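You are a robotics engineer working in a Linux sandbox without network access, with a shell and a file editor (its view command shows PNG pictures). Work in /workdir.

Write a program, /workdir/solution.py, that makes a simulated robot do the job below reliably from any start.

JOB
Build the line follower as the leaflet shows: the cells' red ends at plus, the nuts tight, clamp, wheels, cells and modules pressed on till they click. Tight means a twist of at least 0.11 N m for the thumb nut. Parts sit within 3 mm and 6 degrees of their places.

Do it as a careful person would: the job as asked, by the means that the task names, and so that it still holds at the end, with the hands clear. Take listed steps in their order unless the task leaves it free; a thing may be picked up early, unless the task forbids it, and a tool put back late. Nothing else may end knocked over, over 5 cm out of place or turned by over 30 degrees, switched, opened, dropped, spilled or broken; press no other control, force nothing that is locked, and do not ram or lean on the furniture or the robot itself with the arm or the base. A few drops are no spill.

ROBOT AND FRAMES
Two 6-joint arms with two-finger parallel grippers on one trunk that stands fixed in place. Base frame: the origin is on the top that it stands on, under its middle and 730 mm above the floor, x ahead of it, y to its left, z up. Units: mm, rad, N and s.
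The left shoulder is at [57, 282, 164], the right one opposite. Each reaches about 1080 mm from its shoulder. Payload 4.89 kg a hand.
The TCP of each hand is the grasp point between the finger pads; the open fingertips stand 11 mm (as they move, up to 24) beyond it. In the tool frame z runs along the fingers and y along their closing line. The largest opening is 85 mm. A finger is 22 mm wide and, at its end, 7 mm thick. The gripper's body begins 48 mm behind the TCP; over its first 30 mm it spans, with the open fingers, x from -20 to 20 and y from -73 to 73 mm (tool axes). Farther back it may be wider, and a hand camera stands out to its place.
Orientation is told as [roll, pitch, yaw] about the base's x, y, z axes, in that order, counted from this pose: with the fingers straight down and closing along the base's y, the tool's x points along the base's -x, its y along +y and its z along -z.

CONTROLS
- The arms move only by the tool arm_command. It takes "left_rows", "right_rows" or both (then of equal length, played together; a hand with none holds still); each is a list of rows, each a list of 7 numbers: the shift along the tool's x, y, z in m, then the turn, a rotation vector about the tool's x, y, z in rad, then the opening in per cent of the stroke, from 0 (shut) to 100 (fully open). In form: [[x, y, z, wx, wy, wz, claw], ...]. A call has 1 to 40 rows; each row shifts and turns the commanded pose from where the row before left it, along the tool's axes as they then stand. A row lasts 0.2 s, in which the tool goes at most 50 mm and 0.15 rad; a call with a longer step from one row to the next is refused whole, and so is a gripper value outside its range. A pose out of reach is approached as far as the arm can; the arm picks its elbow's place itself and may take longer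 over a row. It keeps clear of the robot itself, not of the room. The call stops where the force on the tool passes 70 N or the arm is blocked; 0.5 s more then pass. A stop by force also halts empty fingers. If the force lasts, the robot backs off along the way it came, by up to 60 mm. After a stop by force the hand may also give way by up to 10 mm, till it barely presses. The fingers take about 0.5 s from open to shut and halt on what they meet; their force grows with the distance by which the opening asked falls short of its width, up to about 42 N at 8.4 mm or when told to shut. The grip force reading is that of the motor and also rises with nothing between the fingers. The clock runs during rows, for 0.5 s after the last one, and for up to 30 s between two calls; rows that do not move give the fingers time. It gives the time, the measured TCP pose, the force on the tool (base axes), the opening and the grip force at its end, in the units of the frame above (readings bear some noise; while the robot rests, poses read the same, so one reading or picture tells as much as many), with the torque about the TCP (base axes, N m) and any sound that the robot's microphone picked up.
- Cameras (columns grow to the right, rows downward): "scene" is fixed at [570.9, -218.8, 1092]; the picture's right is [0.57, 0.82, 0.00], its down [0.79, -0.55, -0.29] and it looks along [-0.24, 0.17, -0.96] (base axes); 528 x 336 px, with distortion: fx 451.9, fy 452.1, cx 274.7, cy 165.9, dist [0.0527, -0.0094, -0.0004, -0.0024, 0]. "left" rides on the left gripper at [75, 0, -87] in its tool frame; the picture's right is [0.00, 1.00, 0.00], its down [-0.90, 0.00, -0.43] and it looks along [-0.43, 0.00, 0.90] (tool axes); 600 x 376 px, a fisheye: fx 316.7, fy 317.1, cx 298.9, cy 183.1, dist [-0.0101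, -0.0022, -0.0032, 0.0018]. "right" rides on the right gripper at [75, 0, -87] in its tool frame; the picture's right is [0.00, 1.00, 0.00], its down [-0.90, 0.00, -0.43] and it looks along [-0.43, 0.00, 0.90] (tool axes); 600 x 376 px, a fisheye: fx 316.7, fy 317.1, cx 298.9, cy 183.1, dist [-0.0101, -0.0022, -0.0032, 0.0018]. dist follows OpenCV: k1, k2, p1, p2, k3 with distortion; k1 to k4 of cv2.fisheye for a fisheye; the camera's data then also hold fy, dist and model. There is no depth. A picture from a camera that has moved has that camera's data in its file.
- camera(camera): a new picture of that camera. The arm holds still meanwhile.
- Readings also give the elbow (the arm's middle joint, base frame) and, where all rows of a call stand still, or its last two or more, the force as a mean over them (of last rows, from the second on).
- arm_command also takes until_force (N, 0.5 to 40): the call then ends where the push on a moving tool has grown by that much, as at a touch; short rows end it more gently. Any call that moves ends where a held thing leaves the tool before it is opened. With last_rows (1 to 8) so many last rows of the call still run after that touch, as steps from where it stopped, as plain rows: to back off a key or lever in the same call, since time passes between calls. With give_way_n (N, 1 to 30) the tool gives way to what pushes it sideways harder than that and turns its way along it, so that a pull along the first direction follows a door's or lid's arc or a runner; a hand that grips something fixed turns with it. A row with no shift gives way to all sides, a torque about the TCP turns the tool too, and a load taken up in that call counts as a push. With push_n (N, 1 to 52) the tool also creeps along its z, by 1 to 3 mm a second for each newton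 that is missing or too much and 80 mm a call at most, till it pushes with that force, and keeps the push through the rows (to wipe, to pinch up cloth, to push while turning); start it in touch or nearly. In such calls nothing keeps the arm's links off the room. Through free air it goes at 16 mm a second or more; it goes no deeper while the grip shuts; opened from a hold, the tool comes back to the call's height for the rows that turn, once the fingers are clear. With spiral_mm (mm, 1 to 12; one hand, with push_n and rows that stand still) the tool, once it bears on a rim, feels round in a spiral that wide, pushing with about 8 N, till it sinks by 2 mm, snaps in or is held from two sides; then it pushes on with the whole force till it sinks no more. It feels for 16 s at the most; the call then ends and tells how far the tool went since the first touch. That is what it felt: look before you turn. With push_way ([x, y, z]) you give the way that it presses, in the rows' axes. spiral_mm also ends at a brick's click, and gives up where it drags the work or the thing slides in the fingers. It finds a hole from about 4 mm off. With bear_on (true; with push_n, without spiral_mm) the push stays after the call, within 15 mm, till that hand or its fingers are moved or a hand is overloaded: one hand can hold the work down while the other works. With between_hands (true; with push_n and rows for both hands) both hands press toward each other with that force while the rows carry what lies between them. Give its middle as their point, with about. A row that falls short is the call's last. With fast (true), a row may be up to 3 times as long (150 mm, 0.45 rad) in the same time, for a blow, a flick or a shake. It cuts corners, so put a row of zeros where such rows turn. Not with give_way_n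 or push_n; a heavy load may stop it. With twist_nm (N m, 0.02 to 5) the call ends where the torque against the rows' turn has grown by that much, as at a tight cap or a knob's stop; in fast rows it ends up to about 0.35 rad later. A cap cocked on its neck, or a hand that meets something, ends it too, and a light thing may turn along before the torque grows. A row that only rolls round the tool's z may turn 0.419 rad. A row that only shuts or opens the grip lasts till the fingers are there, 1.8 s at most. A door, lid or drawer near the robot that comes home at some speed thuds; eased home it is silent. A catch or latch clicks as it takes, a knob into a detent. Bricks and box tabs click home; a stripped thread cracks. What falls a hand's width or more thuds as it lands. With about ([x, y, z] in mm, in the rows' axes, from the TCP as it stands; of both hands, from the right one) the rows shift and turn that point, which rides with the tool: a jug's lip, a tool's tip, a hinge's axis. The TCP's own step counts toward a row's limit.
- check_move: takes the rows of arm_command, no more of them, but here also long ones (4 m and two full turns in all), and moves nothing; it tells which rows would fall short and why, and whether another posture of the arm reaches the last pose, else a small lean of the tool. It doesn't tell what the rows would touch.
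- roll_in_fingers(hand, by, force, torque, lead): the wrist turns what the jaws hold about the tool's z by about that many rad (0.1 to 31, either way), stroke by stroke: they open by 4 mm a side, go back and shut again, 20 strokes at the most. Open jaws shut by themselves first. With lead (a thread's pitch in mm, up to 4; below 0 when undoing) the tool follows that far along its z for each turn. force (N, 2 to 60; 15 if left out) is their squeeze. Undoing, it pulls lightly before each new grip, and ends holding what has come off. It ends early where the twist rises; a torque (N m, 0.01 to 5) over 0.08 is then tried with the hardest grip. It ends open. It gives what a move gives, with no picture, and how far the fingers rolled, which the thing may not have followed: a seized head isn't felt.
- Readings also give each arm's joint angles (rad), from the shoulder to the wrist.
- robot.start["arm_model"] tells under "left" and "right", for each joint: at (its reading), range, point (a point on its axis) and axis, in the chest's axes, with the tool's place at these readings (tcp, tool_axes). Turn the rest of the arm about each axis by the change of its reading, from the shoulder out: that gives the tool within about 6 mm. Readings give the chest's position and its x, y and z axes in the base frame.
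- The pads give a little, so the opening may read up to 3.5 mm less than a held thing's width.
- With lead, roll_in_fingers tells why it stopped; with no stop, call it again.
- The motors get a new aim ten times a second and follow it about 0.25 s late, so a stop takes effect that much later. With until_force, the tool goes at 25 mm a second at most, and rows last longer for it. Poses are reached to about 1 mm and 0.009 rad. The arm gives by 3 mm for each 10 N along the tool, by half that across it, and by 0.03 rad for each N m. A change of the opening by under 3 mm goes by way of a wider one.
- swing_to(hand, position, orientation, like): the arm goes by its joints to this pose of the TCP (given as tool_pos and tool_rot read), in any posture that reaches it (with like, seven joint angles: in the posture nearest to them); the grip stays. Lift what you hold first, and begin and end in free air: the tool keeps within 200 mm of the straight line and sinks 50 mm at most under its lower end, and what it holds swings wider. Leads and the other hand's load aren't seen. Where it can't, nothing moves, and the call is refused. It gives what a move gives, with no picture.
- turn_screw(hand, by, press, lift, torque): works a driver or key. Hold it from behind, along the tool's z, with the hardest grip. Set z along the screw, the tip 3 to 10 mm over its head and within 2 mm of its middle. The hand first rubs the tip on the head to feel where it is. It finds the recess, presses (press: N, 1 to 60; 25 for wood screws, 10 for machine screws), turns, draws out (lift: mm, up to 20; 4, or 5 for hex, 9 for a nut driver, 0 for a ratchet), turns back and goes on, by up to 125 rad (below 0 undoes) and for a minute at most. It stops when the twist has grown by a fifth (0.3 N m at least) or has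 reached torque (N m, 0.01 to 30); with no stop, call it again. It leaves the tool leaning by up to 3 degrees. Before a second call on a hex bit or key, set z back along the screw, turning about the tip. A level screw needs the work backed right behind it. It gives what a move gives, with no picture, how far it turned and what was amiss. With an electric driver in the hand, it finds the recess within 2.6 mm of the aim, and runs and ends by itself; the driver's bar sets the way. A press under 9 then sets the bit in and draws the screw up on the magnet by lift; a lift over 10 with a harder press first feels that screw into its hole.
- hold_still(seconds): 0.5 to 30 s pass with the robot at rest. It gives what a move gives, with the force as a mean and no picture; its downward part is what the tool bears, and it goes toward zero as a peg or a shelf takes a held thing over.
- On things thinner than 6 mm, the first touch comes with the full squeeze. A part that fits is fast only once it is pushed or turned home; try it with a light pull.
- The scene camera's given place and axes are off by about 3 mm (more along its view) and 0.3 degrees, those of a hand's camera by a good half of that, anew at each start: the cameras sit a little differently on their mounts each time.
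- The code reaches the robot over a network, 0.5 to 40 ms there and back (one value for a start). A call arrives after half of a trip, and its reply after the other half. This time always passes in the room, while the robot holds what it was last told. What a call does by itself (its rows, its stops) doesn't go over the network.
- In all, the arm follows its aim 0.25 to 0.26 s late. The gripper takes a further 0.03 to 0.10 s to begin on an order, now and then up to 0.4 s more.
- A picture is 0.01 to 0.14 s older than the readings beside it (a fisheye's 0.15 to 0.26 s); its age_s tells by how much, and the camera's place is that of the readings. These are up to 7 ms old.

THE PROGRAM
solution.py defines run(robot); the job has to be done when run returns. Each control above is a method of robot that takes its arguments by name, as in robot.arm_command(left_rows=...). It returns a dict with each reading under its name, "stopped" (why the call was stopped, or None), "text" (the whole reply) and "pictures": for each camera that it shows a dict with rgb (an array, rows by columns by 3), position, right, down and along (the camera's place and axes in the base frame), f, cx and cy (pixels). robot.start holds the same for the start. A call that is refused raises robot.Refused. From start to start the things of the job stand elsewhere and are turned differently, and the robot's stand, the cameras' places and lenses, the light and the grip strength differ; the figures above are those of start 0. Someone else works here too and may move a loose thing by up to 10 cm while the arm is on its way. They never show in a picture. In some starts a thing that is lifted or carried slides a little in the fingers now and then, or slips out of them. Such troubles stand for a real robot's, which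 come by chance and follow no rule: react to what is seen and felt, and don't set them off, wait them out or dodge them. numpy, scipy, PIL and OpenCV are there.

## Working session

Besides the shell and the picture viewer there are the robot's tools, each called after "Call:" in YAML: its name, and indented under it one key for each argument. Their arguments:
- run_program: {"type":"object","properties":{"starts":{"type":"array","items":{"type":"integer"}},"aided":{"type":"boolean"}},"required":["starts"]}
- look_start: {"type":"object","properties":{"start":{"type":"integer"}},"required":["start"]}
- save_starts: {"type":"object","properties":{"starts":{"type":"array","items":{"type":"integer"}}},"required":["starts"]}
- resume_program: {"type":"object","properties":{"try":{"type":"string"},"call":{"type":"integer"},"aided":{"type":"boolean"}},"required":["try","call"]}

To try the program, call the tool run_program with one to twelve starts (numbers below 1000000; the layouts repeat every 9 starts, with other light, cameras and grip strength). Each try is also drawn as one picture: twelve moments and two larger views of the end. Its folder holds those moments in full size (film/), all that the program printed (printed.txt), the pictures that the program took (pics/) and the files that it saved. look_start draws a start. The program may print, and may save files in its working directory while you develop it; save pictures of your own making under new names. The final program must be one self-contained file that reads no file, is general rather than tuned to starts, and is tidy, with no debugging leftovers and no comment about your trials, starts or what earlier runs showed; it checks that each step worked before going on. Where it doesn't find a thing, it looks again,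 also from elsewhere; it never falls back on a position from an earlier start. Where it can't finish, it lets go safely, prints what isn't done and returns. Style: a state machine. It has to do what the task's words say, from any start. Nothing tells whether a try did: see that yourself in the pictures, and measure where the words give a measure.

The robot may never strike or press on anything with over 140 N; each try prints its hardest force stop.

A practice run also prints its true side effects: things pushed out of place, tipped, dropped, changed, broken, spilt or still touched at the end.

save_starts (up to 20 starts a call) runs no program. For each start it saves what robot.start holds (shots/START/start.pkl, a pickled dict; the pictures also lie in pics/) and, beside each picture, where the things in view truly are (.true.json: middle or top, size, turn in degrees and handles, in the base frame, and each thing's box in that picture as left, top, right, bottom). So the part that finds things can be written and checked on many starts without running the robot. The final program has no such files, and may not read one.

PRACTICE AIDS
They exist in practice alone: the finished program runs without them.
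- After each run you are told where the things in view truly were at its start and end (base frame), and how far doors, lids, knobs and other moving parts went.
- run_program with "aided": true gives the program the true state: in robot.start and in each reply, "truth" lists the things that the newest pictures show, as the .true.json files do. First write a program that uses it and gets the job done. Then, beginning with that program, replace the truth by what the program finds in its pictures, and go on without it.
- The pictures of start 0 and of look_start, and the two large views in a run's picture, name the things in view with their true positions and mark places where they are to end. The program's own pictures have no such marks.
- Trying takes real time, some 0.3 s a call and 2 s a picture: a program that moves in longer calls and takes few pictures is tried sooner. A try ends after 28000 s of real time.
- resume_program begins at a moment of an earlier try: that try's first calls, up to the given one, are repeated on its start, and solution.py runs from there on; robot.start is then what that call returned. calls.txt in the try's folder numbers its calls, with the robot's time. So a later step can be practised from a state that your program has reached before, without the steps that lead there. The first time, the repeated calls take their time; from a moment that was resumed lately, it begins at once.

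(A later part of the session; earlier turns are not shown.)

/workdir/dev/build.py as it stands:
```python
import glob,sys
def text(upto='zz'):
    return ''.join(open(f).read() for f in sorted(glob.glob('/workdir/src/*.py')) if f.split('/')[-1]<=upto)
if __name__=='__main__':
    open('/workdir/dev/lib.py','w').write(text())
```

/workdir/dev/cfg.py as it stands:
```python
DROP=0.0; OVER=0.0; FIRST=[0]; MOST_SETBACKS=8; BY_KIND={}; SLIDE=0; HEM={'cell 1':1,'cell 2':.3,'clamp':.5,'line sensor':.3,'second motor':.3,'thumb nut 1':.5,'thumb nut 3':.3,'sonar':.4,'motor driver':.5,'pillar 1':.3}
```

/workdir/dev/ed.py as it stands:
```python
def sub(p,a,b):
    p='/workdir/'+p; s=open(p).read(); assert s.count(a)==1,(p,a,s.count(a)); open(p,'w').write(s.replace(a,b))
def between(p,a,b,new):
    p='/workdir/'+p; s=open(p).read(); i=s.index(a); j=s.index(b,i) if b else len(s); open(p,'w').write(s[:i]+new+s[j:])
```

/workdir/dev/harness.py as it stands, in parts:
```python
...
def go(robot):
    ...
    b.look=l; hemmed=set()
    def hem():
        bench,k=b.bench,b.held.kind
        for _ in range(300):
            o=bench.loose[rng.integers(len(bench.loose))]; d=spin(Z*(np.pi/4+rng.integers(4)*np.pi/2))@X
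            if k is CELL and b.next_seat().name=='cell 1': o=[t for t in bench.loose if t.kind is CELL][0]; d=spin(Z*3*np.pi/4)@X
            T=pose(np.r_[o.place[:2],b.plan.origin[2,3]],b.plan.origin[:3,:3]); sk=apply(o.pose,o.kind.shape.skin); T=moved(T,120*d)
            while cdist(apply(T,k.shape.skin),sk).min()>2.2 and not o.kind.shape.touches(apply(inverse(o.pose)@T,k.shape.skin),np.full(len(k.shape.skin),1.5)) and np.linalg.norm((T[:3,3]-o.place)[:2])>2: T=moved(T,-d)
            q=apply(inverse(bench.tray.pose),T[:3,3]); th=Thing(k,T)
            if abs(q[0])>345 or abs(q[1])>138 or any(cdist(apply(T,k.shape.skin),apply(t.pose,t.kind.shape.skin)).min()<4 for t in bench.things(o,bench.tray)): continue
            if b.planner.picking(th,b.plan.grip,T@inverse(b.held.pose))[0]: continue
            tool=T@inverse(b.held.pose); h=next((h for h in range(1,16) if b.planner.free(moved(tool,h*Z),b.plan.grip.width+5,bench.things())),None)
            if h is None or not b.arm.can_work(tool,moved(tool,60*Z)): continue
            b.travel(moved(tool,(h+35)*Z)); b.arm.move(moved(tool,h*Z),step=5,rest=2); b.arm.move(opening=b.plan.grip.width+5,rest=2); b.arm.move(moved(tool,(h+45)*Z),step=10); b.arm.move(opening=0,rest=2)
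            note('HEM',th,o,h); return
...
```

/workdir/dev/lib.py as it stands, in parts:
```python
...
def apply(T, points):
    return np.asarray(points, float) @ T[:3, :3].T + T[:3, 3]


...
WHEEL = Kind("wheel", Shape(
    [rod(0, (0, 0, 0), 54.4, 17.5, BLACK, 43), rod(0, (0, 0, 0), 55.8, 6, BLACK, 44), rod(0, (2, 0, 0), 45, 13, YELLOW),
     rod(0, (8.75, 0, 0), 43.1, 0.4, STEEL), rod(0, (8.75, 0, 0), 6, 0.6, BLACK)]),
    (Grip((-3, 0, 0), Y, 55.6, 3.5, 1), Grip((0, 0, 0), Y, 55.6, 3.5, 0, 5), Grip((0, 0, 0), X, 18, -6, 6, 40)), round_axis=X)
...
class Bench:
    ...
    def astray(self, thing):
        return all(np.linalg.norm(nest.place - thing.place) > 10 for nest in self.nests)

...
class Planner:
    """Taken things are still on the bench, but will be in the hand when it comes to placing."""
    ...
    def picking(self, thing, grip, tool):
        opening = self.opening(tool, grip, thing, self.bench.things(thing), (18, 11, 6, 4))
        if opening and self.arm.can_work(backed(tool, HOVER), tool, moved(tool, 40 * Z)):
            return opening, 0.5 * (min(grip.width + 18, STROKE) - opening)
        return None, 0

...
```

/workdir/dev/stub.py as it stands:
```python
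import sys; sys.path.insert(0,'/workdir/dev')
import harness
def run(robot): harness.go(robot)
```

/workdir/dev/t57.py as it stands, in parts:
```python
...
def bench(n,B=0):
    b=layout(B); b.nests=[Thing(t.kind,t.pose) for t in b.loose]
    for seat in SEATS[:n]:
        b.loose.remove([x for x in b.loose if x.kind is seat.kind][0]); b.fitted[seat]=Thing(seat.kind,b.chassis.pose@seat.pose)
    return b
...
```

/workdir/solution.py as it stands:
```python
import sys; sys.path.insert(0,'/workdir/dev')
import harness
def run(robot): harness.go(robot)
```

Call:
run_program:
  starts: [95,83,96,97,98,92]
  aided: true

```text
start 95: the program ran to its end; ended at 1719 s after 979 calls; force stops 0; side effects: none; picture: runs/045_start95/film.png
truly, at the start (base frame, mm): drive motor middle [274.0, -100.0, 20.0], turned 135.0 degrees; drive motor middle [553.0, 179.0, 20.0], turned 135.0 degrees; top deck middle [152.0, -138.0, 17.0], turned 45.0 degrees; deck pillar middle [244.0, -279.0, 27.0], turned 45.0 degrees; deck pillar middle [281.0, -243.0, 27.0], turned 45.0 degrees; deck pillar middle [317.0, -206.0, 27.0], turned 45.0 degrees; deck pillar middle [354.0, -169.0, 27.0], turned 45.0 degrees; motor clamp middle [539.0, 352.0, 14.0], turned 45.0 degrees; drive wheel middle [196.0, -30.0, 37.0], turned 135.0 degrees; drive wheel middle [482.0, 257.0, 37.0], turned 135.0 degrees; robot cell middle [578.0, 313.0, 18.0], turned 45.0 degrees; robot cell middle [617.0, 274.0, 18.0], turned -135.0 degrees; line sensor middle [407.0, -117.0, 15.0], turned 45.0 degrees; thumb nut middle [633.0, 88.0, 16.0], turned 45.0 degrees; thumb nut middle [670.0, 125.0, 16.0], turned 45.0 degrees; thumb nut middle [706.0, 162.0, 16.0], turned 45.0 degrees
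truly, at the end (base frame, mm): drive motor middle [349.0, 47.0, 39.0], turned 135.0 degrees; drive motor middle [406.0, 103.0, 39.0], turned 135.0 degrees; top deck middle [399.0, 53.0, 71.0], turned 45.0 degrees; deck pillar middle [476.0, 25.0, 46.0], turned 74.0 degrees; deck pillar middle [427.0, -23.0, 46.0], turned 46.0 degrees; deck pillar middle [323.0, 82.0, 46.0], turned 66.0 degrees; motor clamp middle [378.0, 75.0, 56.0], turned 45.0 degrees; drive wheel middle [324.0, 49.0, 39.0], turned -46.0 degrees; drive wheel middle [404.0, 129.0, 39.0], turned 135.0 degrees; robot cell middle [415.0, 38.0, 39.0], turned 45.0 degrees; robot cell middle [437.0, 16.0, 39.0], turned 45.0 degrees; line sensor middle [468.0, -16.0, 34.0], turned 44.0 degrees; thumb nut middle [323.0, 82.0, 75.0], turned 40.0 degrees; thumb nut middle [372.0, 130.0, 75.0], turned 77.0 degrees; thumb nut middle [476.0, 25.0, 75.0], turned 5.0 degrees; thumb nut middle [427.0, -23.0, 75.0], turned 6.0 degrees
carry: the motor slipped out
/workdir/dev/harness.py:19: UserWarning: Gimbal lock detected. Setting third angle to zero since it is not possible to uniquely determine all angles.
  print(' ',*map(fmt,a),file=F,flush=True)
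carry: the clamp slipped out
survey: not every clamp was found
carry: the line sensor slipped out
carry: the thumb nut slipped out
carry: the sonar slipped out
The line follower is built.

start 83: the program ran to its end; ended at 1310 s after 705 calls; force stops 0; side effects: none; picture: runs/045_start83/film.png
truly, at the start (base frame, mm): drive motor middle [274.0, -100.0, 20.0], turned 135.0 degrees; drive motor middle [553.0, 179.0, 20.0], turned 135.0 degrees; top deck middle [152.0, -138.0, 17.0], turned 45.0 degrees; deck pillar middle [244.0, -279.0, 27.0], turned 45.0 degrees; deck pillar middle [281.0, -243.0, 27.0], turned 45.0 degrees; deck pillar middle [317.0, -206.0, 27.0], turned 45.0 degrees; deck pillar middle [354.0, -169.0, 27.0], turned 45.0 degrees; motor clamp middle [539.0, 352.0, 14.0], turned 45.0 degrees; drive wheel middle [196.0, -30.0, 37.0], turned 135.0 degrees; drive wheel middle [482.0, 257.0, 37.0], turned 135.0 degrees; robot cell middle [578.0, 313.0, 18.0], turned 45.0 degrees; robot cell middle [617.0, 274.0, 18.0], turned -135.0 degrees; line sensor middle [407.0, -117.0, 15.0], turned 45.0 degrees; thumb nut middle [633.0, 88.0, 16.0], turned 45.0 degrees; thumb nut middle [670.0, 125.0, 16.0], turned 45.0 degrees; thumb nut middle [706.0, 162.0, 16.0], turned 45.0 degrees
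truly, at the end (base frame, mm): drive motor middle [349.0, 47.0, 39.0], turned 135.0 degrees; drive motor middle [405.0, 103.0, 39.0], turned 135.0 degrees; top deck middle [399.0, 54.0, 71.0], turned 45.0 degrees; deck pillar middle [476.0, 25.0, 46.0], turned 68.0 degrees; deck pillar middle [427.0, -23.0, 46.0], turned 45.0 degrees; deck pillar middle [370.0, 130.0, 46.0], turned 39.0 degrees; deck pillar middle [323.0, 82.0, 46.0], turned 62.0 degrees; motor clamp middle [378.0, 74.0, 56.0], turned 45.0 degrees; drive wheel middle [324.0, 48.0, 39.0], turned 135.0 degrees; drive wheel middle [403.0, 129.0, 39.0], turned 135.0 degrees; robot cell middle [415.0, 38.0, 39.0], turned 45.0 degrees; robot cell middle [437.0, 16.0, 39.0], turned 45.0 degrees; line sensor middle [469.0, -16.0, 34.0], turned 45.0 degrees; thumb nut middle [323.0, 81.0, 75.0], turned 59.0 degrees; thumb nut middle [476.0, 25.0, 75.0], turned 17.0 degrees; thumb nut middle [370.0, 129.0, 75.0], turned 18.0 degrees
carry: the thumb nut slipped out
carry: the sonar slipped out
The line follower is built.

start 96: the program ran to its end; ended at 1524 s after 840 calls; force stops 0; side effects: none; picture: runs/045_start96/film.png
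truly, at the start (base frame, mm): drive motor middle [203.0, -171.0, 20.0], turned 135.0 degrees; drive motor middle [482.0, 108.0, 20.0], turned 135.0 degrees; top deck middle [81.0, -209.0, 17.0], turned 45.0 degrees; deck pillar middle [173.0, -350.0, 27.0], turned 45.0 degrees; deck pillar middle [210.0, -313.0, 27.0], turned 45.0 degrees; deck pillar middle [247.0, -276.0, 27.0], turned 45.0 degrees; deck pillar middle [284.0, -240.0, 27.0], turned 45.0 degrees; motor clamp middle [468.0, 281.0, 14.0], turned 45.0 degrees; drive wheel middle [125.0, -100.0, 37.0], turned 135.0 degrees; drive wheel middle [411.0, 186.0, 37.0], turned 135.0 degrees; robot cell middle [508.0, 242.0, 18.0], turned 45.0 degrees; robot cell middle [547.0, 203.0, 18.0], turned -135.0 degrees; line sensor middle [336.0, -187.0, 15.0], turned 45.0 degrees; thumb nut middle [562.0, 18.0, 16.0], turned 45.0 degrees; thumb nut middle [599.0, 54.0, 16.0], turned 45.0 degrees; thumb nut middle [636.0, 91.0, 16.0], turned 45.0 degrees
truly, at the end (base frame, mm): drive motor middle [279.0, -24.0, 39.0], turned 135.0 degrees; drive motor middle [335.0, 32.0, 39.0], turned 135.0 degrees; top deck middle [328.0, -17.0, 71.0], turned 45.0 degrees; deck pillar middle [405.0, -46.0, 46.0], turned 66.0 degrees; deck pillar middle [356.0, -94.0, 46.0], turned 22.0 degrees; motor clamp middle [307.0, 3.0, 56.0], turned 45.0 degrees; drive wheel middle [253.0, -22.0, 39.0], turned 135.0 degrees; drive wheel middle [333.0, 58.0, 39.0], turned 135.0 degrees; robot cell middle [344.0, -33.0, 39.0], turned 45.0 degrees; robot cell middle [366.0, -55.0, 40.0], turned 45.0 degrees; line sensor middle [398.0, -87.0, 34.0], turned 46.0 degrees; thumb nut middle [357.0, -94.0, 75.0], turned 18.0 degrees;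 thumb nut middle [300.0, 59.0, 75.0], turned 53.0 degrees; thumb nut middle [252.0, 10.0, 75.0], turned -35.0 degrees; thumb nut middle [405.0, -46.0, 75.0], turned 21.0 degrees; robot controller middle [328.0, -17.0, 79.0], turned 45.0 degrees
carry: the motor slipped out
/workdir/dev/harness.py:19: UserWarning: Gimbal lock detected. Setting third angle to zero since it is not possible to uniquely determine all angles.
  print(' ',*map(fmt,a),file=F,flush=True)
approach: the wheel could not be made out
carry: the line sensor slipped out
carry: the cell slipped out
carry: the thumb nut slipped out
The line follower is built.

start 97: the program ran to its end; ended at 1758 s after 991 calls; force stops 0; side effects: none; picture: runs/045_start97/film.png
truly, at the start (base frame, mm): drive motor middle [203.0, -171.0, 20.0], turned 135.0 degrees; drive motor middle [482.0, 108.0, 20.0], turned 135.0 degrees; top deck middle [81.0, -209.0, 17.0], turned 45.0 degrees; deck pillar middle [173.0, -350.0, 27.0], turned 45.0 degrees; deck pillar middle [210.0, -313.0, 27.0], turned 45.0 degrees; deck pillar middle [247.0, -276.0, 27.0], turned 45.0 degrees; deck pillar middle [284.0, -240.0, 27.0], turned 45.0 degrees; motor clamp middle [468.0, 281.0, 14.0], turned 45.0 degrees; drive wheel middle [125.0, -100.0, 37.0], turned 135.0 degrees; drive wheel middle [411.0, 186.0, 37.0], turned 135.0 degrees; robot cell middle [508.0, 242.0, 18.0], turned 45.0 degrees; robot cell middle [547.0, 203.0, 18.0], turned -135.0 degrees; line sensor middle [336.0, -187.0, 15.0], turned 45.0 degrees; thumb nut middle [562.0, 18.0, 16.0], turned 45.0 degrees; thumb nut middle [599.0, 54.0, 16.0], turned 45.0 degrees; thumb nut middle [636.0, 91.0, 16.0], turned 45.0 degrees
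truly, at the end (base frame, mm): drive motor middle [278.0, -24.0, 39.0], turned 135.0 degrees; drive motor middle [334.0, 32.0, 39.0], turned 135.0 degrees; top deck middle [327.0, -17.0, 71.0], turned 45.0 degrees; deck pillar middle [404.0, -45.0, 46.0], turned 50.0 degrees; deck pillar middle [356.0, -94.0, 46.0], turned 20.0 degrees; deck pillar middle [299.0, 59.0, 46.0], turned -150.0 degrees; motor clamp middle [307.0, 4.0, 56.0], turned 45.0 degrees; drive wheel middle [252.0, -22.0, 39.0], turned 135.0 degrees; drive wheel middle [332.0, 58.0, 39.0], turned 135.0 degrees; robot cell middle [343.0, -33.0, 39.0], turned 45.0 degrees; robot cell middle [365.0, -55.0, 39.0], turned 45.0 degrees; line sensor middle [397.0, -87.0, 34.0], turned 45.0 degrees; thumb nut middle [252.0, 11.0, 75.0], turned 41.0 degrees; thumb nut middle [356.0, -94.0, 75.0], turned 12.0 degrees; thumb nut middle [404.0, -46.0, 75.0], turned 26.0 degrees; thumb nut middle [300.0, 59.0, 75.0], turned 37.0 degrees
carry: the motor slipped out
carry: the cell slipped out
carry: the cell slipped out
choose: there is no way to take the cell 2
/workdir/dev/harness.py:19: UserWarning: Gimbal lock detected. Setting third angle to zero since it is not possible to uniquely determine all angles.
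  print(' ',*map(fmt,a),file=F,flush=True)
survey: not every cell was found
The line follower is built.

start 98: the program ran to its end; ended at 1492 s after 817 calls; force stops 0; side effects: none; picture: runs/045_start98/film.png
truly, at the start (base frame, mm): drive motor middle [203.0, -171.0, 20.0], turned 135.0 degrees; drive motor middle [482.0, 108.0, 20.0], turned 135.0 degrees; top deck middle [81.0, -209.0, 17.0], turned 45.0 degrees; deck pillar middle [173.0, -350.0, 27.0], turned 45.0 degrees; deck pillar middle [210.0, -313.0, 27.0], turned 45.0 degrees; deck pillar middle [247.0, -276.0, 27.0], turned 45.0 degrees; deck pillar middle [284.0, -240.0, 27.0], turned 45.0 degrees; motor clamp middle [468.0, 281.0, 14.0], turned 45.0 degrees; drive wheel middle [125.0, -100.0, 37.0], turned 135.0 degrees; drive wheel middle [411.0, 186.0, 37.0], turned 135.0 degrees; robot cell middle [508.0, 242.0, 18.0], turned 45.0 degrees; robot cell middle [547.0, 203.0, 18.0], turned -135.0 degrees; line sensor middle [336.0, -187.0, 15.0], turned 45.0 degrees; thumb nut middle [562.0, 18.0, 16.0], turned 45.0 degrees; thumb nut middle [599.0, 54.0, 16.0], turned 45.0 degrees; thumb nut middle [636.0, 91.0, 16.0], turned 45.0 degrees
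truly, at the end (base frame, mm): drive motor middle [279.0, -24.0, 39.0], turned 135.0 degrees; drive motor middle [334.0, 32.0, 39.0], turned 135.0 degrees; top deck middle [328.0, -18.0, 71.0], turned 46.0 degrees; deck pillar middle [405.0, -45.0, 46.0], turned 67.0 degrees; deck pillar middle [357.0, -93.0, 46.0], turned 45.0 degrees; motor clamp middle [307.0, 4.0, 56.0], turned 44.0 degrees; drive wheel middle [253.0, -22.0, 39.0], turned 135.0 degrees; drive wheel middle [333.0, 58.0, 39.0], turned 135.0 degrees; robot cell middle [344.0, -33.0, 39.0], turned 45.0 degrees; robot cell middle [366.0, -55.0, 39.0], turned 45.0 degrees; line sensor middle [398.0, -87.0, 34.0], turned 45.0 degrees; thumb nut middle [252.0, 11.0, 75.0], turned 48.0 degrees; thumb nut middle [357.0, -94.0, 75.0], turned 11.0 degrees; thumb nut middle [405.0, -46.0, 75.0], turned 7.0 degrees; thumb nut middle [300.0, 59.0, 75.0], turned -80.0 degrees; robot controller middle [328.0, -18.0, 79.0], turned 46.0 degrees
carry: the cell slipped out
carry: the thumb nut slipped out
carry: the sonar slipped out
The line follower is built.

start 92: the program ran to its end; ended at 1599 s after 929 calls; force stops 0; side effects: none; picture: runs/045_start92/film.png
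truly, at the start (base frame, mm): drive motor middle [274.0, -100.0, 20.0], turned 135.0 degrees; drive motor middle [553.0, 179.0, 20.0], turned 135.0 degrees; top deck middle [152.0, -138.0, 17.0], turned 45.0 degrees; deck pillar middle [244.0, -279.0, 27.0], turned 45.0 degrees; deck pillar middle [281.0, -243.0, 27.0], turned 45.0 degrees; deck pillar middle [317.0, -206.0, 27.0], turned 45.0 degrees; deck pillar middle [354.0, -169.0, 27.0], turned 45.0 degrees; motor clamp middle [539.0, 352.0, 14.0], turned 45.0 degrees; drive wheel middle [196.0, -30.0, 37.0], turned 135.0 degrees; drive wheel middle [482.0, 257.0, 37.0], turned 135.0 degrees; robot cell middle [578.0, 313.0, 18.0], turned 45.0 degrees; robot cell middle [617.0, 274.0, 18.0], turned -135.0 degrees; line sensor middle [407.0, -117.0, 15.0], turned 45.0 degrees; thumb nut middle [633.0, 88.0, 16.0], turned 45.0 degrees; thumb nut middle [670.0, 125.0, 16.0], turned 45.0 degrees; thumb nut middle [706.0, 162.0, 16.0], turned 45.0 degrees
truly, at the end (base frame, mm): drive motor middle [349.0, 46.0, 39.0], turned 135.0 degrees; drive motor middle [404.0, 103.0, 39.0], turned 135.0 degrees; top deck middle [398.0, 53.0, 71.0], turned 45.0 degrees; deck pillar middle [475.0, 25.0, 46.0], turned 66.0 degrees; deck pillar middle [427.0, -23.0, 46.0], turned 73.0 degrees; deck pillar middle [370.0, 129.0, 46.0], turned 38.0 degrees; deck pillar middle [322.0, 81.0, 46.0], turned -37.0 degrees; motor clamp middle [377.0, 74.0, 56.0], turned 45.0 degrees; drive wheel middle [323.0, 48.0, 39.0], turned 135.0 degrees; drive wheel middle [402.0, 129.0, 39.0], turned 135.0 degrees; robot cell middle [414.0, 38.0, 40.0], turned 45.0 degrees; robot cell middle [436.0, 16.0, 39.0], turned 45.0 degrees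; line sensor middle [468.0, -16.0, 34.0], turned 45.0 degrees; thumb nut middle [322.0, 81.0, 75.0], turned 41.0 degrees; thumb nut middle [475.0, 25.0, 75.0], turned 20.0 degrees; thumb nut middle [370.0, 129.0, 75.0], turned 41.0 degrees
insert: the motor met something short of its place
carry: the motor slipped out
/workdir/dev/harness.py:19: UserWarning: Gimbal lock detected. Setting third angle to zero since it is not possible to uniquely determine all angles.
  print(' ',*map(fmt,a),file=F,flush=True)
carry: the clamp slipped out
carry: the cell slipped out
carry: the pillar slipped out
The line follower is built.
```

```bash
cd /workdir && cp dev/solution_v3.py solution.py; for s in 95 83 96 97 98 92; do echo "== $s"; grep -E "HEM|^!!|plan aside|^search|call [0-9]" runs/045_start$s/log.txt | grep -v "^search" | cut -c1-150; done; grep -B1 -A1 "inspect.* e0.[0-4]" runs/045_start{95,83,92}/log.txt | grep inspect | cut -c1-130
```

```text
== 95
  HEM motor(82.6 -159.3 20.1 | -180 -0 -179) wheel(117.6 -159.3 37.1 | -0 3 -0) 11
!! carry: the motor slipped out
  HEM clamp(561.9 -364.2 14.2 | 0 -0 180) thumb nut(561.9 -385.2 16.1 | -0 -0 -40) 12
!! carry: the clamp slipped out
!! survey: not every clamp was found
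  plan aside clamp(562.4 -357.8 18.1 | 90 -0 180) w 10 lean 10 10
  HEM line sensor(614.6 -360.8 15.6 | 0 0 0) thumb nut(614.6 -385.8 16.1 | 0 -0 -40) 12
!! carry: the line sensor slipped out
  HEM thumb nut(515.4 -309.9 16.1 | -0 -0 5) motor driver(515.4 -331.9 19.1 | -0 -0 -0) 13
!! carry: the thumb nut slipped out
  HEM sonar(515.5 -352.6 24.6 | 0 -0 0) motor driver(515.5 -332.6 19.1 | -0 -0 -1) 7
!! carry: the sonar slipped out
  plan aside sonar(515.5 -351.4 24.6 | 0 0 1) w 43.6 lean 0 0
!! The line follower is built.
== 83
  HEM thumb nut(587.9 -312.3 15.7 | -0 -0 -5) controller(629.9 -312.3 19.7 | -0 0 90) 9
!! carry: the thumb nut slipped out
  HEM sonar(516.0 -352.5 24.2 | 0 0 3) motor driver(516.0 -332.5 18.7 | -0 -0 -0) 8
!! carry: the sonar slipped out
  plan aside sonar(514.2 -353.8 24.2 | 0 0 2) w 43.6 lean 0 0
!! The line follower is built.
== 96
  HEM motor(492.7 -384.6 19.9 | -180 -0 180) thumb nut(513.7 -384.6 15.9 | -0 -0 -50) 8
!! carry: the motor slipped out
!! approach: the wheel could not be made out
  HEM line sensor(462.4 -360.5 15.4 | 0 -0 -1) thumb nut(462.4 -385.5 15.9 | 0 0 -45) 12
!! carry: the line sensor slipped out
  HEM cell(530.5 -222.7 17.8 | 0 0 -1) cell(530.5 -242.7 17.8 | -0 -0 180) 14
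!! carry: the cell slipped out
  plan aside cell(530.2 -222.8 17.8 | 45 0 -1) w 65 lean 0 0
  HEM thumb nut(415.4 -354.0 15.9 | -0 0 -5) motor driver(415.4 -332.0 18.9 | -0 -0 1) 14
!! carry: the thumb nut slipped out
!! The line follower is built.
== 97
  HEM motor(389.7 -385.4 19.6 | 180 0 180) thumb nut(410.7 -385.4 15.6 | -0 -0 -50) 8
!! carry: the motor slipped out
  plan aside motor(377.3 -387.1 18.3 | -79 89 -71) w 22 lean 34 55
  HEM cell(530.4 -223.0 17.6 | 0 0 -0) cell(530.4 -243.0 17.6 | -0 -0 -180) 13
!! carry: the cell slipped out
  plan aside cell(529.2 -213.0 17.6 | -68 0 -1) w 65 lean 2 3
  HEM cell(415.3 -334.2 17.6 | 180 -0 -180) motor driver(415.3 -332.2 18.6 | -0 -0 -1) 5
!! carry: the cell slipped out
!! choose: there is no way to take the cell 2
!! survey: not every cell was found
  plan aside cell(417.2 -352.4 17.6 | 180 -0 -179) w 65 lean 0 0
  plan aside cell(414.0 -320.9 17.6 | 180 -0 -180) w 65 lean 0 0
!! The line follower is built.
== 98
  HEM cell(530.5 -223.0 17.9 | -0 0 -1) cell(530.5 -243.0 17.9 | -0 -0 180) 14
!! carry: the cell slipped out
  plan aside cell(529.9 -222.7 17.9 | 45 0 -1) w 65 lean 0 0
  HEM thumb nut(415.4 -354.3 15.9 | -0 -0 -5) motor driver(415.4 -332.3 18.9 | -0 -0 -0) 13
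!! carry: the thumb nut slipped out
  HEM sonar(530.6 -282.7 24.4 | 0 0 -0) controller(530.6 -311.7 19.9 | 0 -0 90) 8
!! carry: the sonar slipped out
  plan aside sonar(532.9 -281.5 24.4 | 0 -0 0) w 43.6 lean 20 20
!! The line follower is built.
== 92
!! insert: the motor met something short of its place
  HEM motor(594.6 -384.8 19.5 | 180 -0 176) thumb nut(614.6 -384.8 15.5 | 0 -0 -50) 7
!! carry: the motor slipped out
  HEM clamp(509.5 -363.3 13.5 | 0 -0 178) thumb nut(509.5 -384.3 15.5 | 0 0 -50) 12
!! carry: the clamp slipped out
  HEM cell(630.6 -222.5 17.4 | 0 0 -0) cell(630.6 -242.5 17.4 | -0 -0 -179) 14
!! carry: the cell slipped out
  plan aside cell(631.2 -218.5 17.4 | -67 0 1) w 65 lean 3 3
     call 372 arm_command ['stopped in row 13 (right hand): the held thing left the tool; the commanded pose is now the measured one']
!! carry: the pillar slipped out
!! The line follower is built.
runs/045_start95/log.txt:  inspect [-2.1 0.3 -0.1 -0.0 -0.8 3.1] s1.00 p0.92 e0.41 g17688
runs/045_start83/log.txt:  inspect [0.1 -0.1 -0.1 -0.0 0.3 -0.6] s1.00 p0.42 e0.45 g4401
runs/045_start83/log.txt:  inspect [-0.0 -0.3 -0.0 0.2 0.0 -0.0] s0.86 p0.92 e0.40 g1080
runs/045_start92/log.txt:  inspect [0.2 -0.3 -0.1 0.1 0.9 -0.2] s1.00 p0.41 e0.45 g4380
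runs/045_start92/log.txt:  inspect [-0.4 -0.2 -0.0 -0.1 0.1 0.0] s0.86 p0.89 e0.41 g1067
runs/045_start92/log.txt:  inspect [-0.5 -0.5 -0.0 0.1 0.0 0.0] s0.86 p0.94 e0.48 g924
```

```bash
cd /workdir && grep -B8 -A14 "could not be made out" runs/045_start96/log.txt | cut -c1-150; echo; grep -B9 -A12 "met something" runs/045_start92/log.txt | cut -c1-150; echo; grep -B12 -A2 "inspect \[-2.1" runs/045_start95/log.txt | cut -c1-150; echo; grep -A14 "HEM cell(415" runs/045_start97/log.txt | cut -c1-150; grep -A3 "inspect.*e0.4[01] g10" runs/045_start{83,92}/log.txt | cut -c1-150
```

```text
    press 10 0.5 [0.4 -0.1 0.5 0.2 0.0 0.2] [-2.4 -0.8 9.9] 1
  chassis [0.1 0.3 -0.0 0.0 -0.0 0.1] s0.76 p0.84 e0.88 g59766
  inspect [0.3 -0.3 0.0 -0.0 -0.2 0.1] s1.00 p0.94 e0.89 g11044
choose first wheel t=221 real=208 call=129 pic=35
  plan seat wheel(7.1 -150.9 36.9 | -0 1 -2) w 55.6 lean 1 0
  hover wheel(7.1 -150.9 36.9 | -0 1 -2) s1.00 p0.47 e0.04 g5209
  hover wheel(7.1 -150.9 36.9 | -0 1 -2) s0.99 p0.48 e0.04 g3783
  hover wheel(7.1 -150.9 36.9 | -0 1 -2) s1.00 p0.41 e0.01 g3188
!! approach: the wheel could not be made out
recover first wheel t=230 real=215 call=135 pic=38
search first wheel t=232 real=217 call=137 pic=39
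  seeds [125.7 -99.7 40.0] [-18.3 -19.7 32.0] [25.7 -23.7 56.0] [254.4 -22.3 44.3]
    hunt wheel(164.9 -194.9 39.8 | 0 0 -1) -1825.3 0.11
    hunt wheel(18.2 -159.3 37.4 | -0 0 -0) 31881.5 0.66
    hunt wheel(18.2 -159.3 37.4 | -0 0 -0) 31885.9 0.66
    hunt wheel(18.2 -159.3 37.4 | -0 0 -0) 31863.7 0.67
    hunt wheel(18.1 -159.2 37.6 | 0 -0 -180) 26895.8 0.73
    hunt wheel(18.1 -159.3 37.6 | 90 -0 -179) 25628.2 0.73
    hunt wheel(164.8 -194.9 39.8 | -0 1 -1) -1359.0 0.12
    hunt wheel(17.4 -159.1 37.5 | -0 3 0) 28613.0 0.81
    hunt wheel(17.4 -159.1 37.5 | 0 3 0) 28672.7 0.81
    hunt wheel(17.4 -159.1 37.5 | -0 3 0) 28580.5 0.81
    hunt wheel(17.4 -159.1 37.5 | 0 3 0) 28673.1 0.81

  found pillar(26.9 -369.4 26.6 | 0 0 -40)
choose first motor t=54 real=47 call=30 pic=14
  plan seat motor(131.0 -264.1 19.5 | -0 0 0) w 18.8 lean 0 0
  hover motor(130.0 -263.6 19.5 | 0 0 -0) s1.00 p0.91 e0.72 g9379
  shut 18.7 [0.2 -0.6 -0.3 0.2 -0.0 -0.1]
  imprint -0.10 0.26 0.33
  in hand [0.0 0.0 0.0 0.0 0.0 0.0]
   true slide [0.5 2.3 13.0] tilt 90 94
  chassis [-0.2 0.2 -0.0 0.0 0.0 -0.0] s0.70 p0.85 e0.87 g106075
!! insert: the motor met something short of its place
recover first motor t=71 real=64 call=42 pic=17
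put_back first motor t=71 real=64 call=42 pic=17
  imprint 0.02 0.58 0.57
  in hand [-0.3 0.0 10.7 0.0 0.0 0.0]
   true slide [-0.8 0.9 11.2] tilt 90 93
    slid s0.91 p0.61 e0.04 g6323 s0.93 p0.71 e0.26 g9319
    touch 0.7 [-0.4 -0.4 0.7 0.0 -0.2 -0.1] [0.5 -0.5 0.9] 0
    press 5 0.6 [-0.2 -0.4 0.6 0.0 -0.1 -0.1] [-0.8 0.6 5.0] 0
search first motor t=89 real=77 call=55 pic=18
  seeds [267.6 -86.6 20.0] [283.6 -98.6 60.0] [163.6 -134.6 24.0] [355.3 52.4 43.7]
    hunt motor(288.2 -213.4 34.8 | 0 0 -11) -13573.2 0.11
    hunt motor(130.1 -264.6 20.9 | -0 0 2) 24553.5 0.73

  hover wheel(152.0 -159.0 21.0 | 21 83 -176) s1.00 p0.94 e0.84 g19617
  shut 55.4 [-0.3 1.1 0.4 0.2 0.1 0.3]
  imprint 0.58 0.58 0.57
  imprint 0.58 0.58 0.57
  imprint 0.58 0.58 0.57
  imprint 0.58 0.58 0.57
  in hand [0.0 0.0 0.0 0.0 0.0 0.0]
   true slide [-0.5 0.1 -1.0] tilt 5 89
  chassis [-2.1 1.2 -0.0 0.0 -0.0 -0.2] s0.28 p0.80 e0.78 g7906
    touch -1.4 [1.4 0.2 -0.2 -0.0 0.0 0.2] [-0.6 0.1 1.0] 0
    press 10 -2.7 [2.7 0.5 0.5 -0.0 0.1 0.1] [-6.9 0.9 2.4] 1
  chassis [2.8 -0.9 -0.0 0.0 -0.0 -0.9] s0.53 p0.67 e0.76 g12317
  inspect [-2.1 0.3 -0.1 -0.0 -0.8 3.1] s1.00 p0.92 e0.41 g17688
choose second wheel t=458 real=400 call=241 pic=70
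  plan seat wheel(523.0 -159.0 37.2 | 180 3 180) w 55.6 lean 3 0

  HEM cell(415.3 -334.2 17.6 | 180 -0 -180) motor driver(415.3 -332.2 18.6 | -0 -0 -1) 5
!! carry: the cell slipped out
recover cell 2 t=599 real=522 call=333 pic=78
search cell 2 t=605 real=525 call=338 pic=79
  seeds [323.3 35.8 52.0] [355.3 -32.2 48.0] [311.3 35.8 104.0] [366.2 -55.0 43.8]
    hunt cell(218.9 -298.1 40.0 | 0 0 1) -25324.9 0.24
    hunt cell(435.5 -353.2 16.5 | 0 0 -177) -2948.4 0.27
    hunt cell(241.8 -201.2 16.6 | 180 0 -19) 42.5 0.07
    hunt cell(251.9 -200.5 18.9 | -76 90 -126) -267.6 0.12
    hunt cell(270.0 -205.4 9.0 | -40 -90 138) 266.8 0.34
    hunt cell(253.0 -203.2 18.1 | 64 90 124) 363.5 0.05
    hunt cell(219.0 -298.1 40.0 | 0 -0 1) -18142.3 0.25
    hunt cell(436.4 -352.1 18.4 | 0 5 -173) -1837.2 0.33
    hunt cell(250.4 -202.4 20.9 | 27 -40 -12) 318.1 0.29
    hunt cell(252.3 -205.2 17.0 | -43 84 -93) 111.7 0.21
runs/045_start83/log.txt:  inspect [-0.0 -0.3 -0.0 0.2 0.0 -0.0] s0.86 p0.92 e0.40 g1080
runs/045_start83/log.txt-  chassis [-0.1 0.0 0.0 -0.0 -0.0 0.0] s0.49 p0.75 e0.77 g37228
runs/045_start83/log.txt-  inspect [-0.3 0.0 -0.0 -0.0 0.1 0.0] s0.86 p0.96 e0.73 g940
runs/045_start83/log.txt-choose top deck t=437 real=392 call=284 pic=64
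--
runs/045_start92/log.txt:  inspect [-0.4 -0.2 -0.0 -0.1 0.1 0.0] s0.86 p0.89 e0.41 g1067
runs/045_start92/log.txt-  chassis [-0.2 -0.0 0.0 0.0 0.0 0.1] s0.49 p0.79 e0.73 g40506
runs/045_start92/log.txt-  inspect [-0.5 -0.5 -0.0 0.1 0.0 0.0] s0.86 p0.94 e0.48 g924
runs/045_start92/log.txt-choose top deck t=851 real=745 call=479 pic=115
```

```bash
cd /workdir/dev && python - <<'EOF'
from ed import sub
sub('dev/harness.py',"""    def hem():
""","""    picking=Planner.picking
    def pk(self,thing,grip,tool):
        if getattr(cfg,'FORCE',0):
            if thing.kind is WHEEL and grip.width>50 and not b.bench.astray(thing): return None,0
            if thing.stray:
                key=(id(thing),len(S))
                if key not in near: near[key]=any(cdist(apply(thing.pose,thing.kind.shape.skin),apply(t.pose,t.kind.shape.skin)).min()<6 for t in b.bench.loose if t is not thing)
                if near[key]: return None,0
        return picking(self,thing,grip,tool)
    Planner.picking=pk; near={}
    def hem():
""")
EOF
echo "DROP=0.0; OVER=0.0; FIRST=[0]; MOST_SETBACKS=8; BY_KIND={}; SLIDE=0; FORCE=1; HEM={'line sensor':.5,'thumb nut 1':1,'thumb nut 3':.5,'sonar':.5}" > cfg.py; python final.py stub
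```

```text
(no output)
```

Call:
run_program:
  starts: [83,96,98]
  aided: true

```text
start 83: the program ran to its end; ended at 1705 s after 920 calls; force stops 0; side effects: none; picture: runs/046_start83/film.png
truly, at the start (base frame, mm): drive motor middle [274.0, -100.0, 20.0], turned 135.0 degrees; drive motor middle [553.0, 179.0, 20.0], turned 135.0 degrees; top deck middle [152.0, -138.0, 17.0], turned 45.0 degrees; deck pillar middle [244.0, -279.0, 27.0], turned 45.0 degrees; deck pillar middle [281.0, -243.0, 27.0], turned 45.0 degrees; deck pillar middle [317.0, -206.0, 27.0], turned 45.0 degrees; deck pillar middle [354.0, -169.0, 27.0], turned 45.0 degrees; motor clamp middle [539.0, 352.0, 14.0], turned 45.0 degrees; drive wheel middle [196.0, -30.0, 37.0], turned 135.0 degrees; drive wheel middle [482.0, 257.0, 37.0], turned 135.0 degrees; robot cell middle [578.0, 313.0, 18.0], turned 45.0 degrees; robot cell middle [617.0, 274.0, 18.0], turned -135.0 degrees; line sensor middle [407.0, -117.0, 15.0], turned 45.0 degrees; thumb nut middle [633.0, 88.0, 16.0], turned 45.0 degrees; thumb nut middle [670.0, 125.0, 16.0], turned 45.0 degrees; thumb nut middle [706.0, 162.0, 16.0], turned 45.0 degrees
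truly, at the end (base frame, mm): drive motor middle [349.0, 47.0, 39.0], turned 135.0 degrees; drive motor middle [406.0, 103.0, 39.0], turned 135.0 degrees; top deck middle [399.0, 53.0, 71.0], turned 45.0 degrees; deck pillar middle [475.0, 24.0, 46.0], turned 45.0 degrees; deck pillar middle [427.0, -24.0, 46.0], turned 50.0 degrees; deck pillar middle [323.0, 82.0, 46.0], turned 67.0 degrees; deck pillar middle [371.0, 129.0, 46.0], turned 39.0 degrees; motor clamp middle [378.0, 74.0, 56.0], turned 44.0 degrees; drive wheel middle [404.0, 129.0, 39.0], turned -45.0 degrees; drive wheel middle [324.0, 49.0, 39.0], turned -45.0 degrees; robot cell middle [415.0, 38.0, 39.0], turned 44.0 degrees; robot cell middle [436.0, 15.0, 39.0], turned 45.0 degrees; line sensor middle [468.0, -17.0, 34.0], turned 44.0 degrees; thumb nut middle [371.0, 130.0, 75.0], turned 108.0 degrees; thumb nut middle [323.0, 82.0, 75.0], turned 12.0 degrees; thumb nut middle [475.0, 24.0, 75.0], turned 20.0 degrees
carry: the line sensor slipped out
carry: the thumb nut slipped out
/workdir/dev/harness.py:19: UserWarning: Gimbal lock detected. Setting third angle to zero since it is not possible to uniquely determine all angles.
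  print(' ',*map(fmt,a),file=F,flush=True)
carry: the thumb nut slipped out
carry: the sonar slipped out
The line follower is built.

start 96: the program ran to its end; ended at 1452 s after 796 calls; force stops 0; side effects: none; picture: runs/046_start96/film.png
truly, at the start (base frame, mm): drive motor middle [203.0, -171.0, 20.0], turned 135.0 degrees; drive motor middle [482.0, 108.0, 20.0], turned 135.0 degrees; top deck middle [81.0, -209.0, 17.0], turned 45.0 degrees; deck pillar middle [173.0, -350.0, 27.0], turned 45.0 degrees; deck pillar middle [210.0, -313.0, 27.0], turned 45.0 degrees; deck pillar middle [247.0, -276.0, 27.0], turned 45.0 degrees; deck pillar middle [284.0, -240.0, 27.0], turned 45.0 degrees; motor clamp middle [468.0, 281.0, 14.0], turned 45.0 degrees; drive wheel middle [125.0, -100.0, 37.0], turned 135.0 degrees; drive wheel middle [411.0, 186.0, 37.0], turned 135.0 degrees; robot cell middle [508.0, 242.0, 18.0], turned 45.0 degrees; robot cell middle [547.0, 203.0, 18.0], turned -135.0 degrees; line sensor middle [336.0, -187.0, 15.0], turned 45.0 degrees; thumb nut middle [562.0, 18.0, 16.0], turned 45.0 degrees; thumb nut middle [599.0, 54.0, 16.0], turned 45.0 degrees; thumb nut middle [636.0, 91.0, 16.0], turned 45.0 degrees
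truly, at the end (base frame, mm): drive motor middle [279.0, -24.0, 39.0], turned 135.0 degrees; drive motor middle [335.0, 32.0, 39.0], turned 135.0 degrees; top deck middle [328.0, -18.0, 71.0], turned 45.0 degrees; deck pillar middle [405.0, -46.0, 46.0], turned 67.0 degrees; deck pillar middle [357.0, -94.0, 46.0], turned 21.0 degrees; motor clamp middle [307.0, 4.0, 56.0], turned 44.0 degrees; drive wheel middle [333.0, 58.0, 39.0], turned -45.0 degrees; drive wheel middle [253.0, -22.0, 39.0], turned -45.0 degrees; robot cell middle [344.0, -33.0, 39.0], turned 45.0 degrees; robot cell middle [366.0, -55.0, 39.0], turned 45.0 degrees; line sensor middle [398.0, -87.0, 34.0], turned 45.0 degrees; thumb nut middle [252.0, 10.0, 75.0], turned -34.0 degrees; thumb nut middle [357.0, -94.0, 75.0], turned 12.0 degrees; thumb nut middle [300.0, 59.0, 75.0], turned 14.0 degrees; thumb nut middle [405.0, -46.0, 75.0], turned 7.0 degrees; robot controller middle [328.0, -18.0, 79.0], turned 45.0 degrees
carry: the thumb nut slipped out
carry: the sonar slipped out
The line follower is built.

start 98: the program ran to its end; ended at 1656 s after 919 calls; force stops 0; side effects: none; picture: runs/046_start98/film.png
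truly, at the start (base frame, mm): drive motor middle [203.0, -171.0, 20.0], turned 135.0 degrees; drive motor middle [482.0, 108.0, 20.0], turned 135.0 degrees; top deck middle [81.0, -209.0, 17.0], turned 45.0 degrees; deck pillar middle [173.0, -350.0, 27.0], turned 45.0 degrees; deck pillar middle [210.0, -313.0, 27.0], turned 45.0 degrees; deck pillar middle [247.0, -276.0, 27.0], turned 45.0 degrees; deck pillar middle [284.0, -240.0, 27.0], turned 45.0 degrees; motor clamp middle [468.0, 281.0, 14.0], turned 45.0 degrees; drive wheel middle [125.0, -100.0, 37.0], turned 135.0 degrees; drive wheel middle [411.0, 186.0, 37.0], turned 135.0 degrees; robot cell middle [508.0, 242.0, 18.0], turned 45.0 degrees; robot cell middle [547.0, 203.0, 18.0], turned -135.0 degrees; line sensor middle [336.0, -187.0, 15.0], turned 45.0 degrees; thumb nut middle [562.0, 18.0, 16.0], turned 45.0 degrees; thumb nut middle [599.0, 54.0, 16.0], turned 45.0 degrees; thumb nut middle [636.0, 91.0, 16.0], turned 45.0 degrees
truly, at the end (base frame, mm): drive motor middle [279.0, -24.0, 39.0], turned 135.0 degrees; drive motor middle [335.0, 31.0, 39.0], turned 135.0 degrees; top deck middle [329.0, -19.0, 71.0], turned 45.0 degrees; deck pillar middle [405.0, -46.0, 46.0], turned 50.0 degrees; deck pillar middle [357.0, -94.0, 46.0], turned 22.0 degrees; motor clamp middle [307.0, 3.0, 56.0], turned 45.0 degrees; drive wheel middle [333.0, 57.0, 39.0], turned -45.0 degrees; drive wheel middle [253.0, -23.0, 39.0], turned 135.0 degrees; robot cell middle [344.0, -33.0, 39.0], turned 44.0 degrees; robot cell middle [366.0, -55.0, 40.0], turned 45.0 degrees; line sensor middle [398.0, -87.0, 34.0], turned 45.0 degrees; thumb nut middle [252.0, 10.0, 75.0], turned 17.0 degrees; thumb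 nut middle [357.0, -94.0, 75.0], turned 10.0 degrees; thumb nut middle [405.0, -46.0, 75.0], turned 21.0 degrees; thumb nut middle [300.0, 58.0, 75.0], turned -170.0 degrees; robot controller middle [329.0, -19.0, 79.0], turned 45.0 degrees
carry: the wheel slipped out
carry: the line sensor slipped out
carry: the thumb nut slipped out
/workdir/dev/harness.py:19: UserWarning: Gimbal lock detected. Setting third angle to zero since it is not possible to uniquely determine all angles.
  print(' ',*map(fmt,a),file=F,flush=True)
carry: the thumb nut slipped out
The line follower is built.
```

```bash
cd /workdir && for s in 83 96 98; do echo "== $s"; grep -E "HEM|^!!|plan aside|plan seat wheel|call [0-9]" runs/046_start$s/log.txt | cut -c1-130; done; cd dev && python final.py && cp ../solution.py solution_v4.py && diff solution_v3.py solution_v4.py; grep -nE "truth|open\(|pickle|cfg|note\(" ../solution.py
```

```text
== 83
  plan aside wheel(523.3 -158.9 36.5 | -90 3 180) w 18 lean 3 0
  plan seat wheel(202.4 -260.7 36.5 | 0 2 110) w 55.6 lean 2 0
  plan aside wheel(117.9 -158.8 36.5 | -90 3 -0) w 18 lean 3 0
  plan seat wheel(436.5 -254.1 36.4 | -180 0 130) w 55.6 lean 0 0
  HEM line sensor(561.8 -360.5 15.0 | -0 -0 -0) thumb nut(561.8 -385.5 15.5 | 0 -0 -50) 11
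!! carry: the line sensor slipped out
  plan aside thumb nut(561.8 -385.5 15.5 | -0 0 85) w 22.4 lean 30 30
  HEM thumb nut(516.2 -310.6 15.5 | 0 -0 0) motor driver(516.2 -332.6 18.5 | -0 0 0) 13
!! carry: the thumb nut slipped out
  HEM thumb nut(515.5 -354.6 15.5 | -0 -0 5) motor driver(515.5 -332.6 18.5 | -0 -0 -0) 13
!! carry: the thumb nut slipped out
  plan aside motor driver(515.5 -332.6 18.5 | -0 -0 -0) w 27.6 lean 0 0
  HEM sonar(420.6 -296.7 24.0 | 0 0 -0) motor driver(420.6 -273.7 18.5 | -0 0 94) 7
!! carry: the sonar slipped out
  plan aside motor driver(421.1 -274.5 18.5 | 0 0 95) w 19.8 lean 0 0
!! The line follower is built.
== 96
  plan aside wheel(423.7 -158.8 36.8 | -90 3 180) w 18 lean 3 0
  plan seat wheel(101.9 -260.2 36.7 | 0 0 111) w 55.6 lean 0 0
  plan aside wheel(17.3 -157.7 36.8 | -90 3 -0) w 18 lean 3 0
  plan seat wheel(336.8 -254.4 36.7 | -180 0 130) w 55.6 lean 0 0
  HEM thumb nut(530.0 -279.3 15.8 | -0 -0 -5) controller(530.0 -312.3 19.8 | 0 -0 90) 13
!! carry: the thumb nut slipped out
  HEM sonar(415.4 -351.7 24.3 | 0 0 -0) motor driver(415.4 -332.7 18.8 | -0 -0 -0) 8
!! carry: the sonar slipped out
  plan aside motor driver(415.4 -332.7 18.8 | 0 0 180) w 27.6 lean 20 20
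!! The line follower is built.
== 98
  plan aside wheel(423.4 -159.0 36.9 | -90 3 180) w 18 lean 3 0
  plan seat wheel(101.7 -259.1 36.7 | 0 0 111) w 55.6 lean 0 0
     call 133 arm_command ['stopped in row 17 (right hand): the held thing left the tool; the commanded pose is now the measured o
!! carry: the wheel slipped out
  plan aside wheel(110.4 -218.4 17.9 | -71 90 -166) w 55.6 lean 50 40
  plan seat wheel(352.0 -233.9 36.9 | -0 3 -56) w 55.6 lean 3 0
  plan aside wheel(17.7 -159.0 36.9 | -90 3 -0) w 18 lean 3 0
  plan seat wheel(335.1 -276.3 36.9 | -180 3 133) w 55.6 lean 3 0
  HEM line sensor(513.8 -360.4 15.3 | -0 -0 -0) thumb nut(513.8 -385.4 15.8 | -0 -0 -50) 12
!! carry: the line sensor slipped out
  plan aside thumb nut(513.8 -385.4 15.8 | -0 0 85) w 22.4 lean 30 30
  HEM thumb nut(389.4 -332.2 15.8 | 0 0 -5) motor driver(415.4 -332.2 18.8 | -0 -0 0) 1
!! carry: the thumb nut slipped out
  HEM thumb nut(530.7 -344.6 15.8 | 0 -0 -5) controller(530.7 -311.6 19.8 | 0 -0 90) 13
!! carry: the thumb nut slipped out
  plan aside thumb nut(529.4 -343.5 15.8 | 0 0 -95) w 22.4 lean 40 40
!! The line follower is built.
1890 lines; longest 133
12a13
> from scipy.spatial.distance import cdist
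513c514
<     (Grip((-3, 0, 0), Y, 55.6, 3.5, 1), Grip((0, 0, 0), Y, 55.6, 3.5, 0, 5)), round_axis=X)
---
>     (Grip((-3, 0, 0), Y, 55.6, 3.5, 1), Grip((0, 0, 0), Y, 55.6, 3.5, 0, 5), Grip((0, 0, 0), X, 18, -6, 6, 40)), round_axis=X)
523c524
<     (Grip((0, 0, 0), Y, 18.4, 2.5, 1),), round_axis=X)
---
>     (Grip((0, 0, 0), Y, 18.4, 2.5, 1), Grip((0, 0, 0), X, 65, 2.5, 3, 25)), round_axis=X)
1178a1180,1182
>     def next_seat(self, kind=None):
>         return next((seat for seat in SEATS if seat not in self.fitted and kind in (None, seat.kind)), None)
> 
1379a1384,1392
>     def make_way(self, thing):
>         """A move that sets aside a loose part which hems this one in, or None."""
>         def distance(other):
>             return cdist(*(apply(t.pose, t.kind.shape.skin) for t in (thing, other))).min()
> 
>         near = [other for other in self.bench.loose if other is not thing and distance(other) < 25]
>         plans = (self.aside([other], self.bench.next_seat(other.kind)) for other in sorted(near, key=distance))
>         return next(filter(None, plans), None)
> 
1576c1589
<         if missing and (self.setbacks < 2 or self.next_seat().kind in missing):
---
>         if missing and (self.setbacks < 2 or bench.next_seat().kind in missing):
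1590c1603
<         thing = hunt.find(place, bench.chassis.pose @ self.next_seat().pose)
---
>         thing = hunt.find(place, bench.chassis.pose @ bench.next_seat().pose)
1598,1600d1610
<     def next_seat(self):
<         return next((seat for seat in SEATS if seat not in self.bench.fitted), None)
< 
1603c1613
<         bench, seat = self.bench, self.next_seat()
---
>         bench, seat = self.bench, self.bench.next_seat()
1616,1617c1626,1628
<         self.planner = Planner(self.arm, bench, self.mounting, self.setbacks, astray)
<         self.plan = self.planner.to_seat(astray or things, seat) or self.planner.aside(astray or things, seat)
---
>         things = astray or things
>         self.planner = planner = Planner(self.arm, bench, self.mounting, self.setbacks, astray)
>         self.plan = planner.to_seat(things, seat) or planner.aside(things, seat) or planner.make_way(things[-1])
1781c1792
<         """Looks whether the part stays where it was put."""
---
>         """Looks whether the part stays where it was put, and from the side if glare leaves a doubt."""
1783,1786c1794,1802
<         thing = Thing(plan.thing.kind, bench.chassis.pose @ self.goal)
<         bench.loose.append(thing)
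<         self.travel(self.planner.above(backed(self.arm.aim, 30)), STROKE)
<         if not seat:
---
>         thing, hover = Thing(plan.thing.kind, bench.chassis.pose @ self.goal), backed(self.arm.aim, 30)
>         for aside in (0, 45):
>             bench.loose.append(thing)
>             self.travel(self.planner.above(hover @ shift(y=aside)), STROKE)
>             if not seat:
>                 bench.loose.remove(thing)
>                 return self.search
>             sight = self.look()
>             self.measure_chassis(sight, [])
1788,1795c1804,1809
<             return self.search
<         sight = self.look()
<         self.measure_chassis(sight, [])
<         bench.loose.remove(thing)
<         thing.pose = bench.chassis.pose @ seat.pose
<         refine([thing], [sight], bench.things(), (3, 3, 0.3, 1, 1, 5))
<         rating, off = rate(thing, sight, bench.things()), gap(bench.chassis.pose @ seat.pose, thing.pose)
<         doubtful = rating.absent or rating.edges < 0.42 and not seat.push
---
>             thing.pose = bench.chassis.pose @ seat.pose
>             refine([thing], [sight], bench.things(), (3, 3, 0.3, 1, 1, 5))
>             rating, off = rate(thing, sight, bench.things()), gap(bench.chassis.pose @ seat.pose, thing.pose)
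>             doubtful = rating.absent or rating.edges < 0.42 and not seat.push
>             if rating.absent or plan.fallen_in or not doubtful:
>                 break
```

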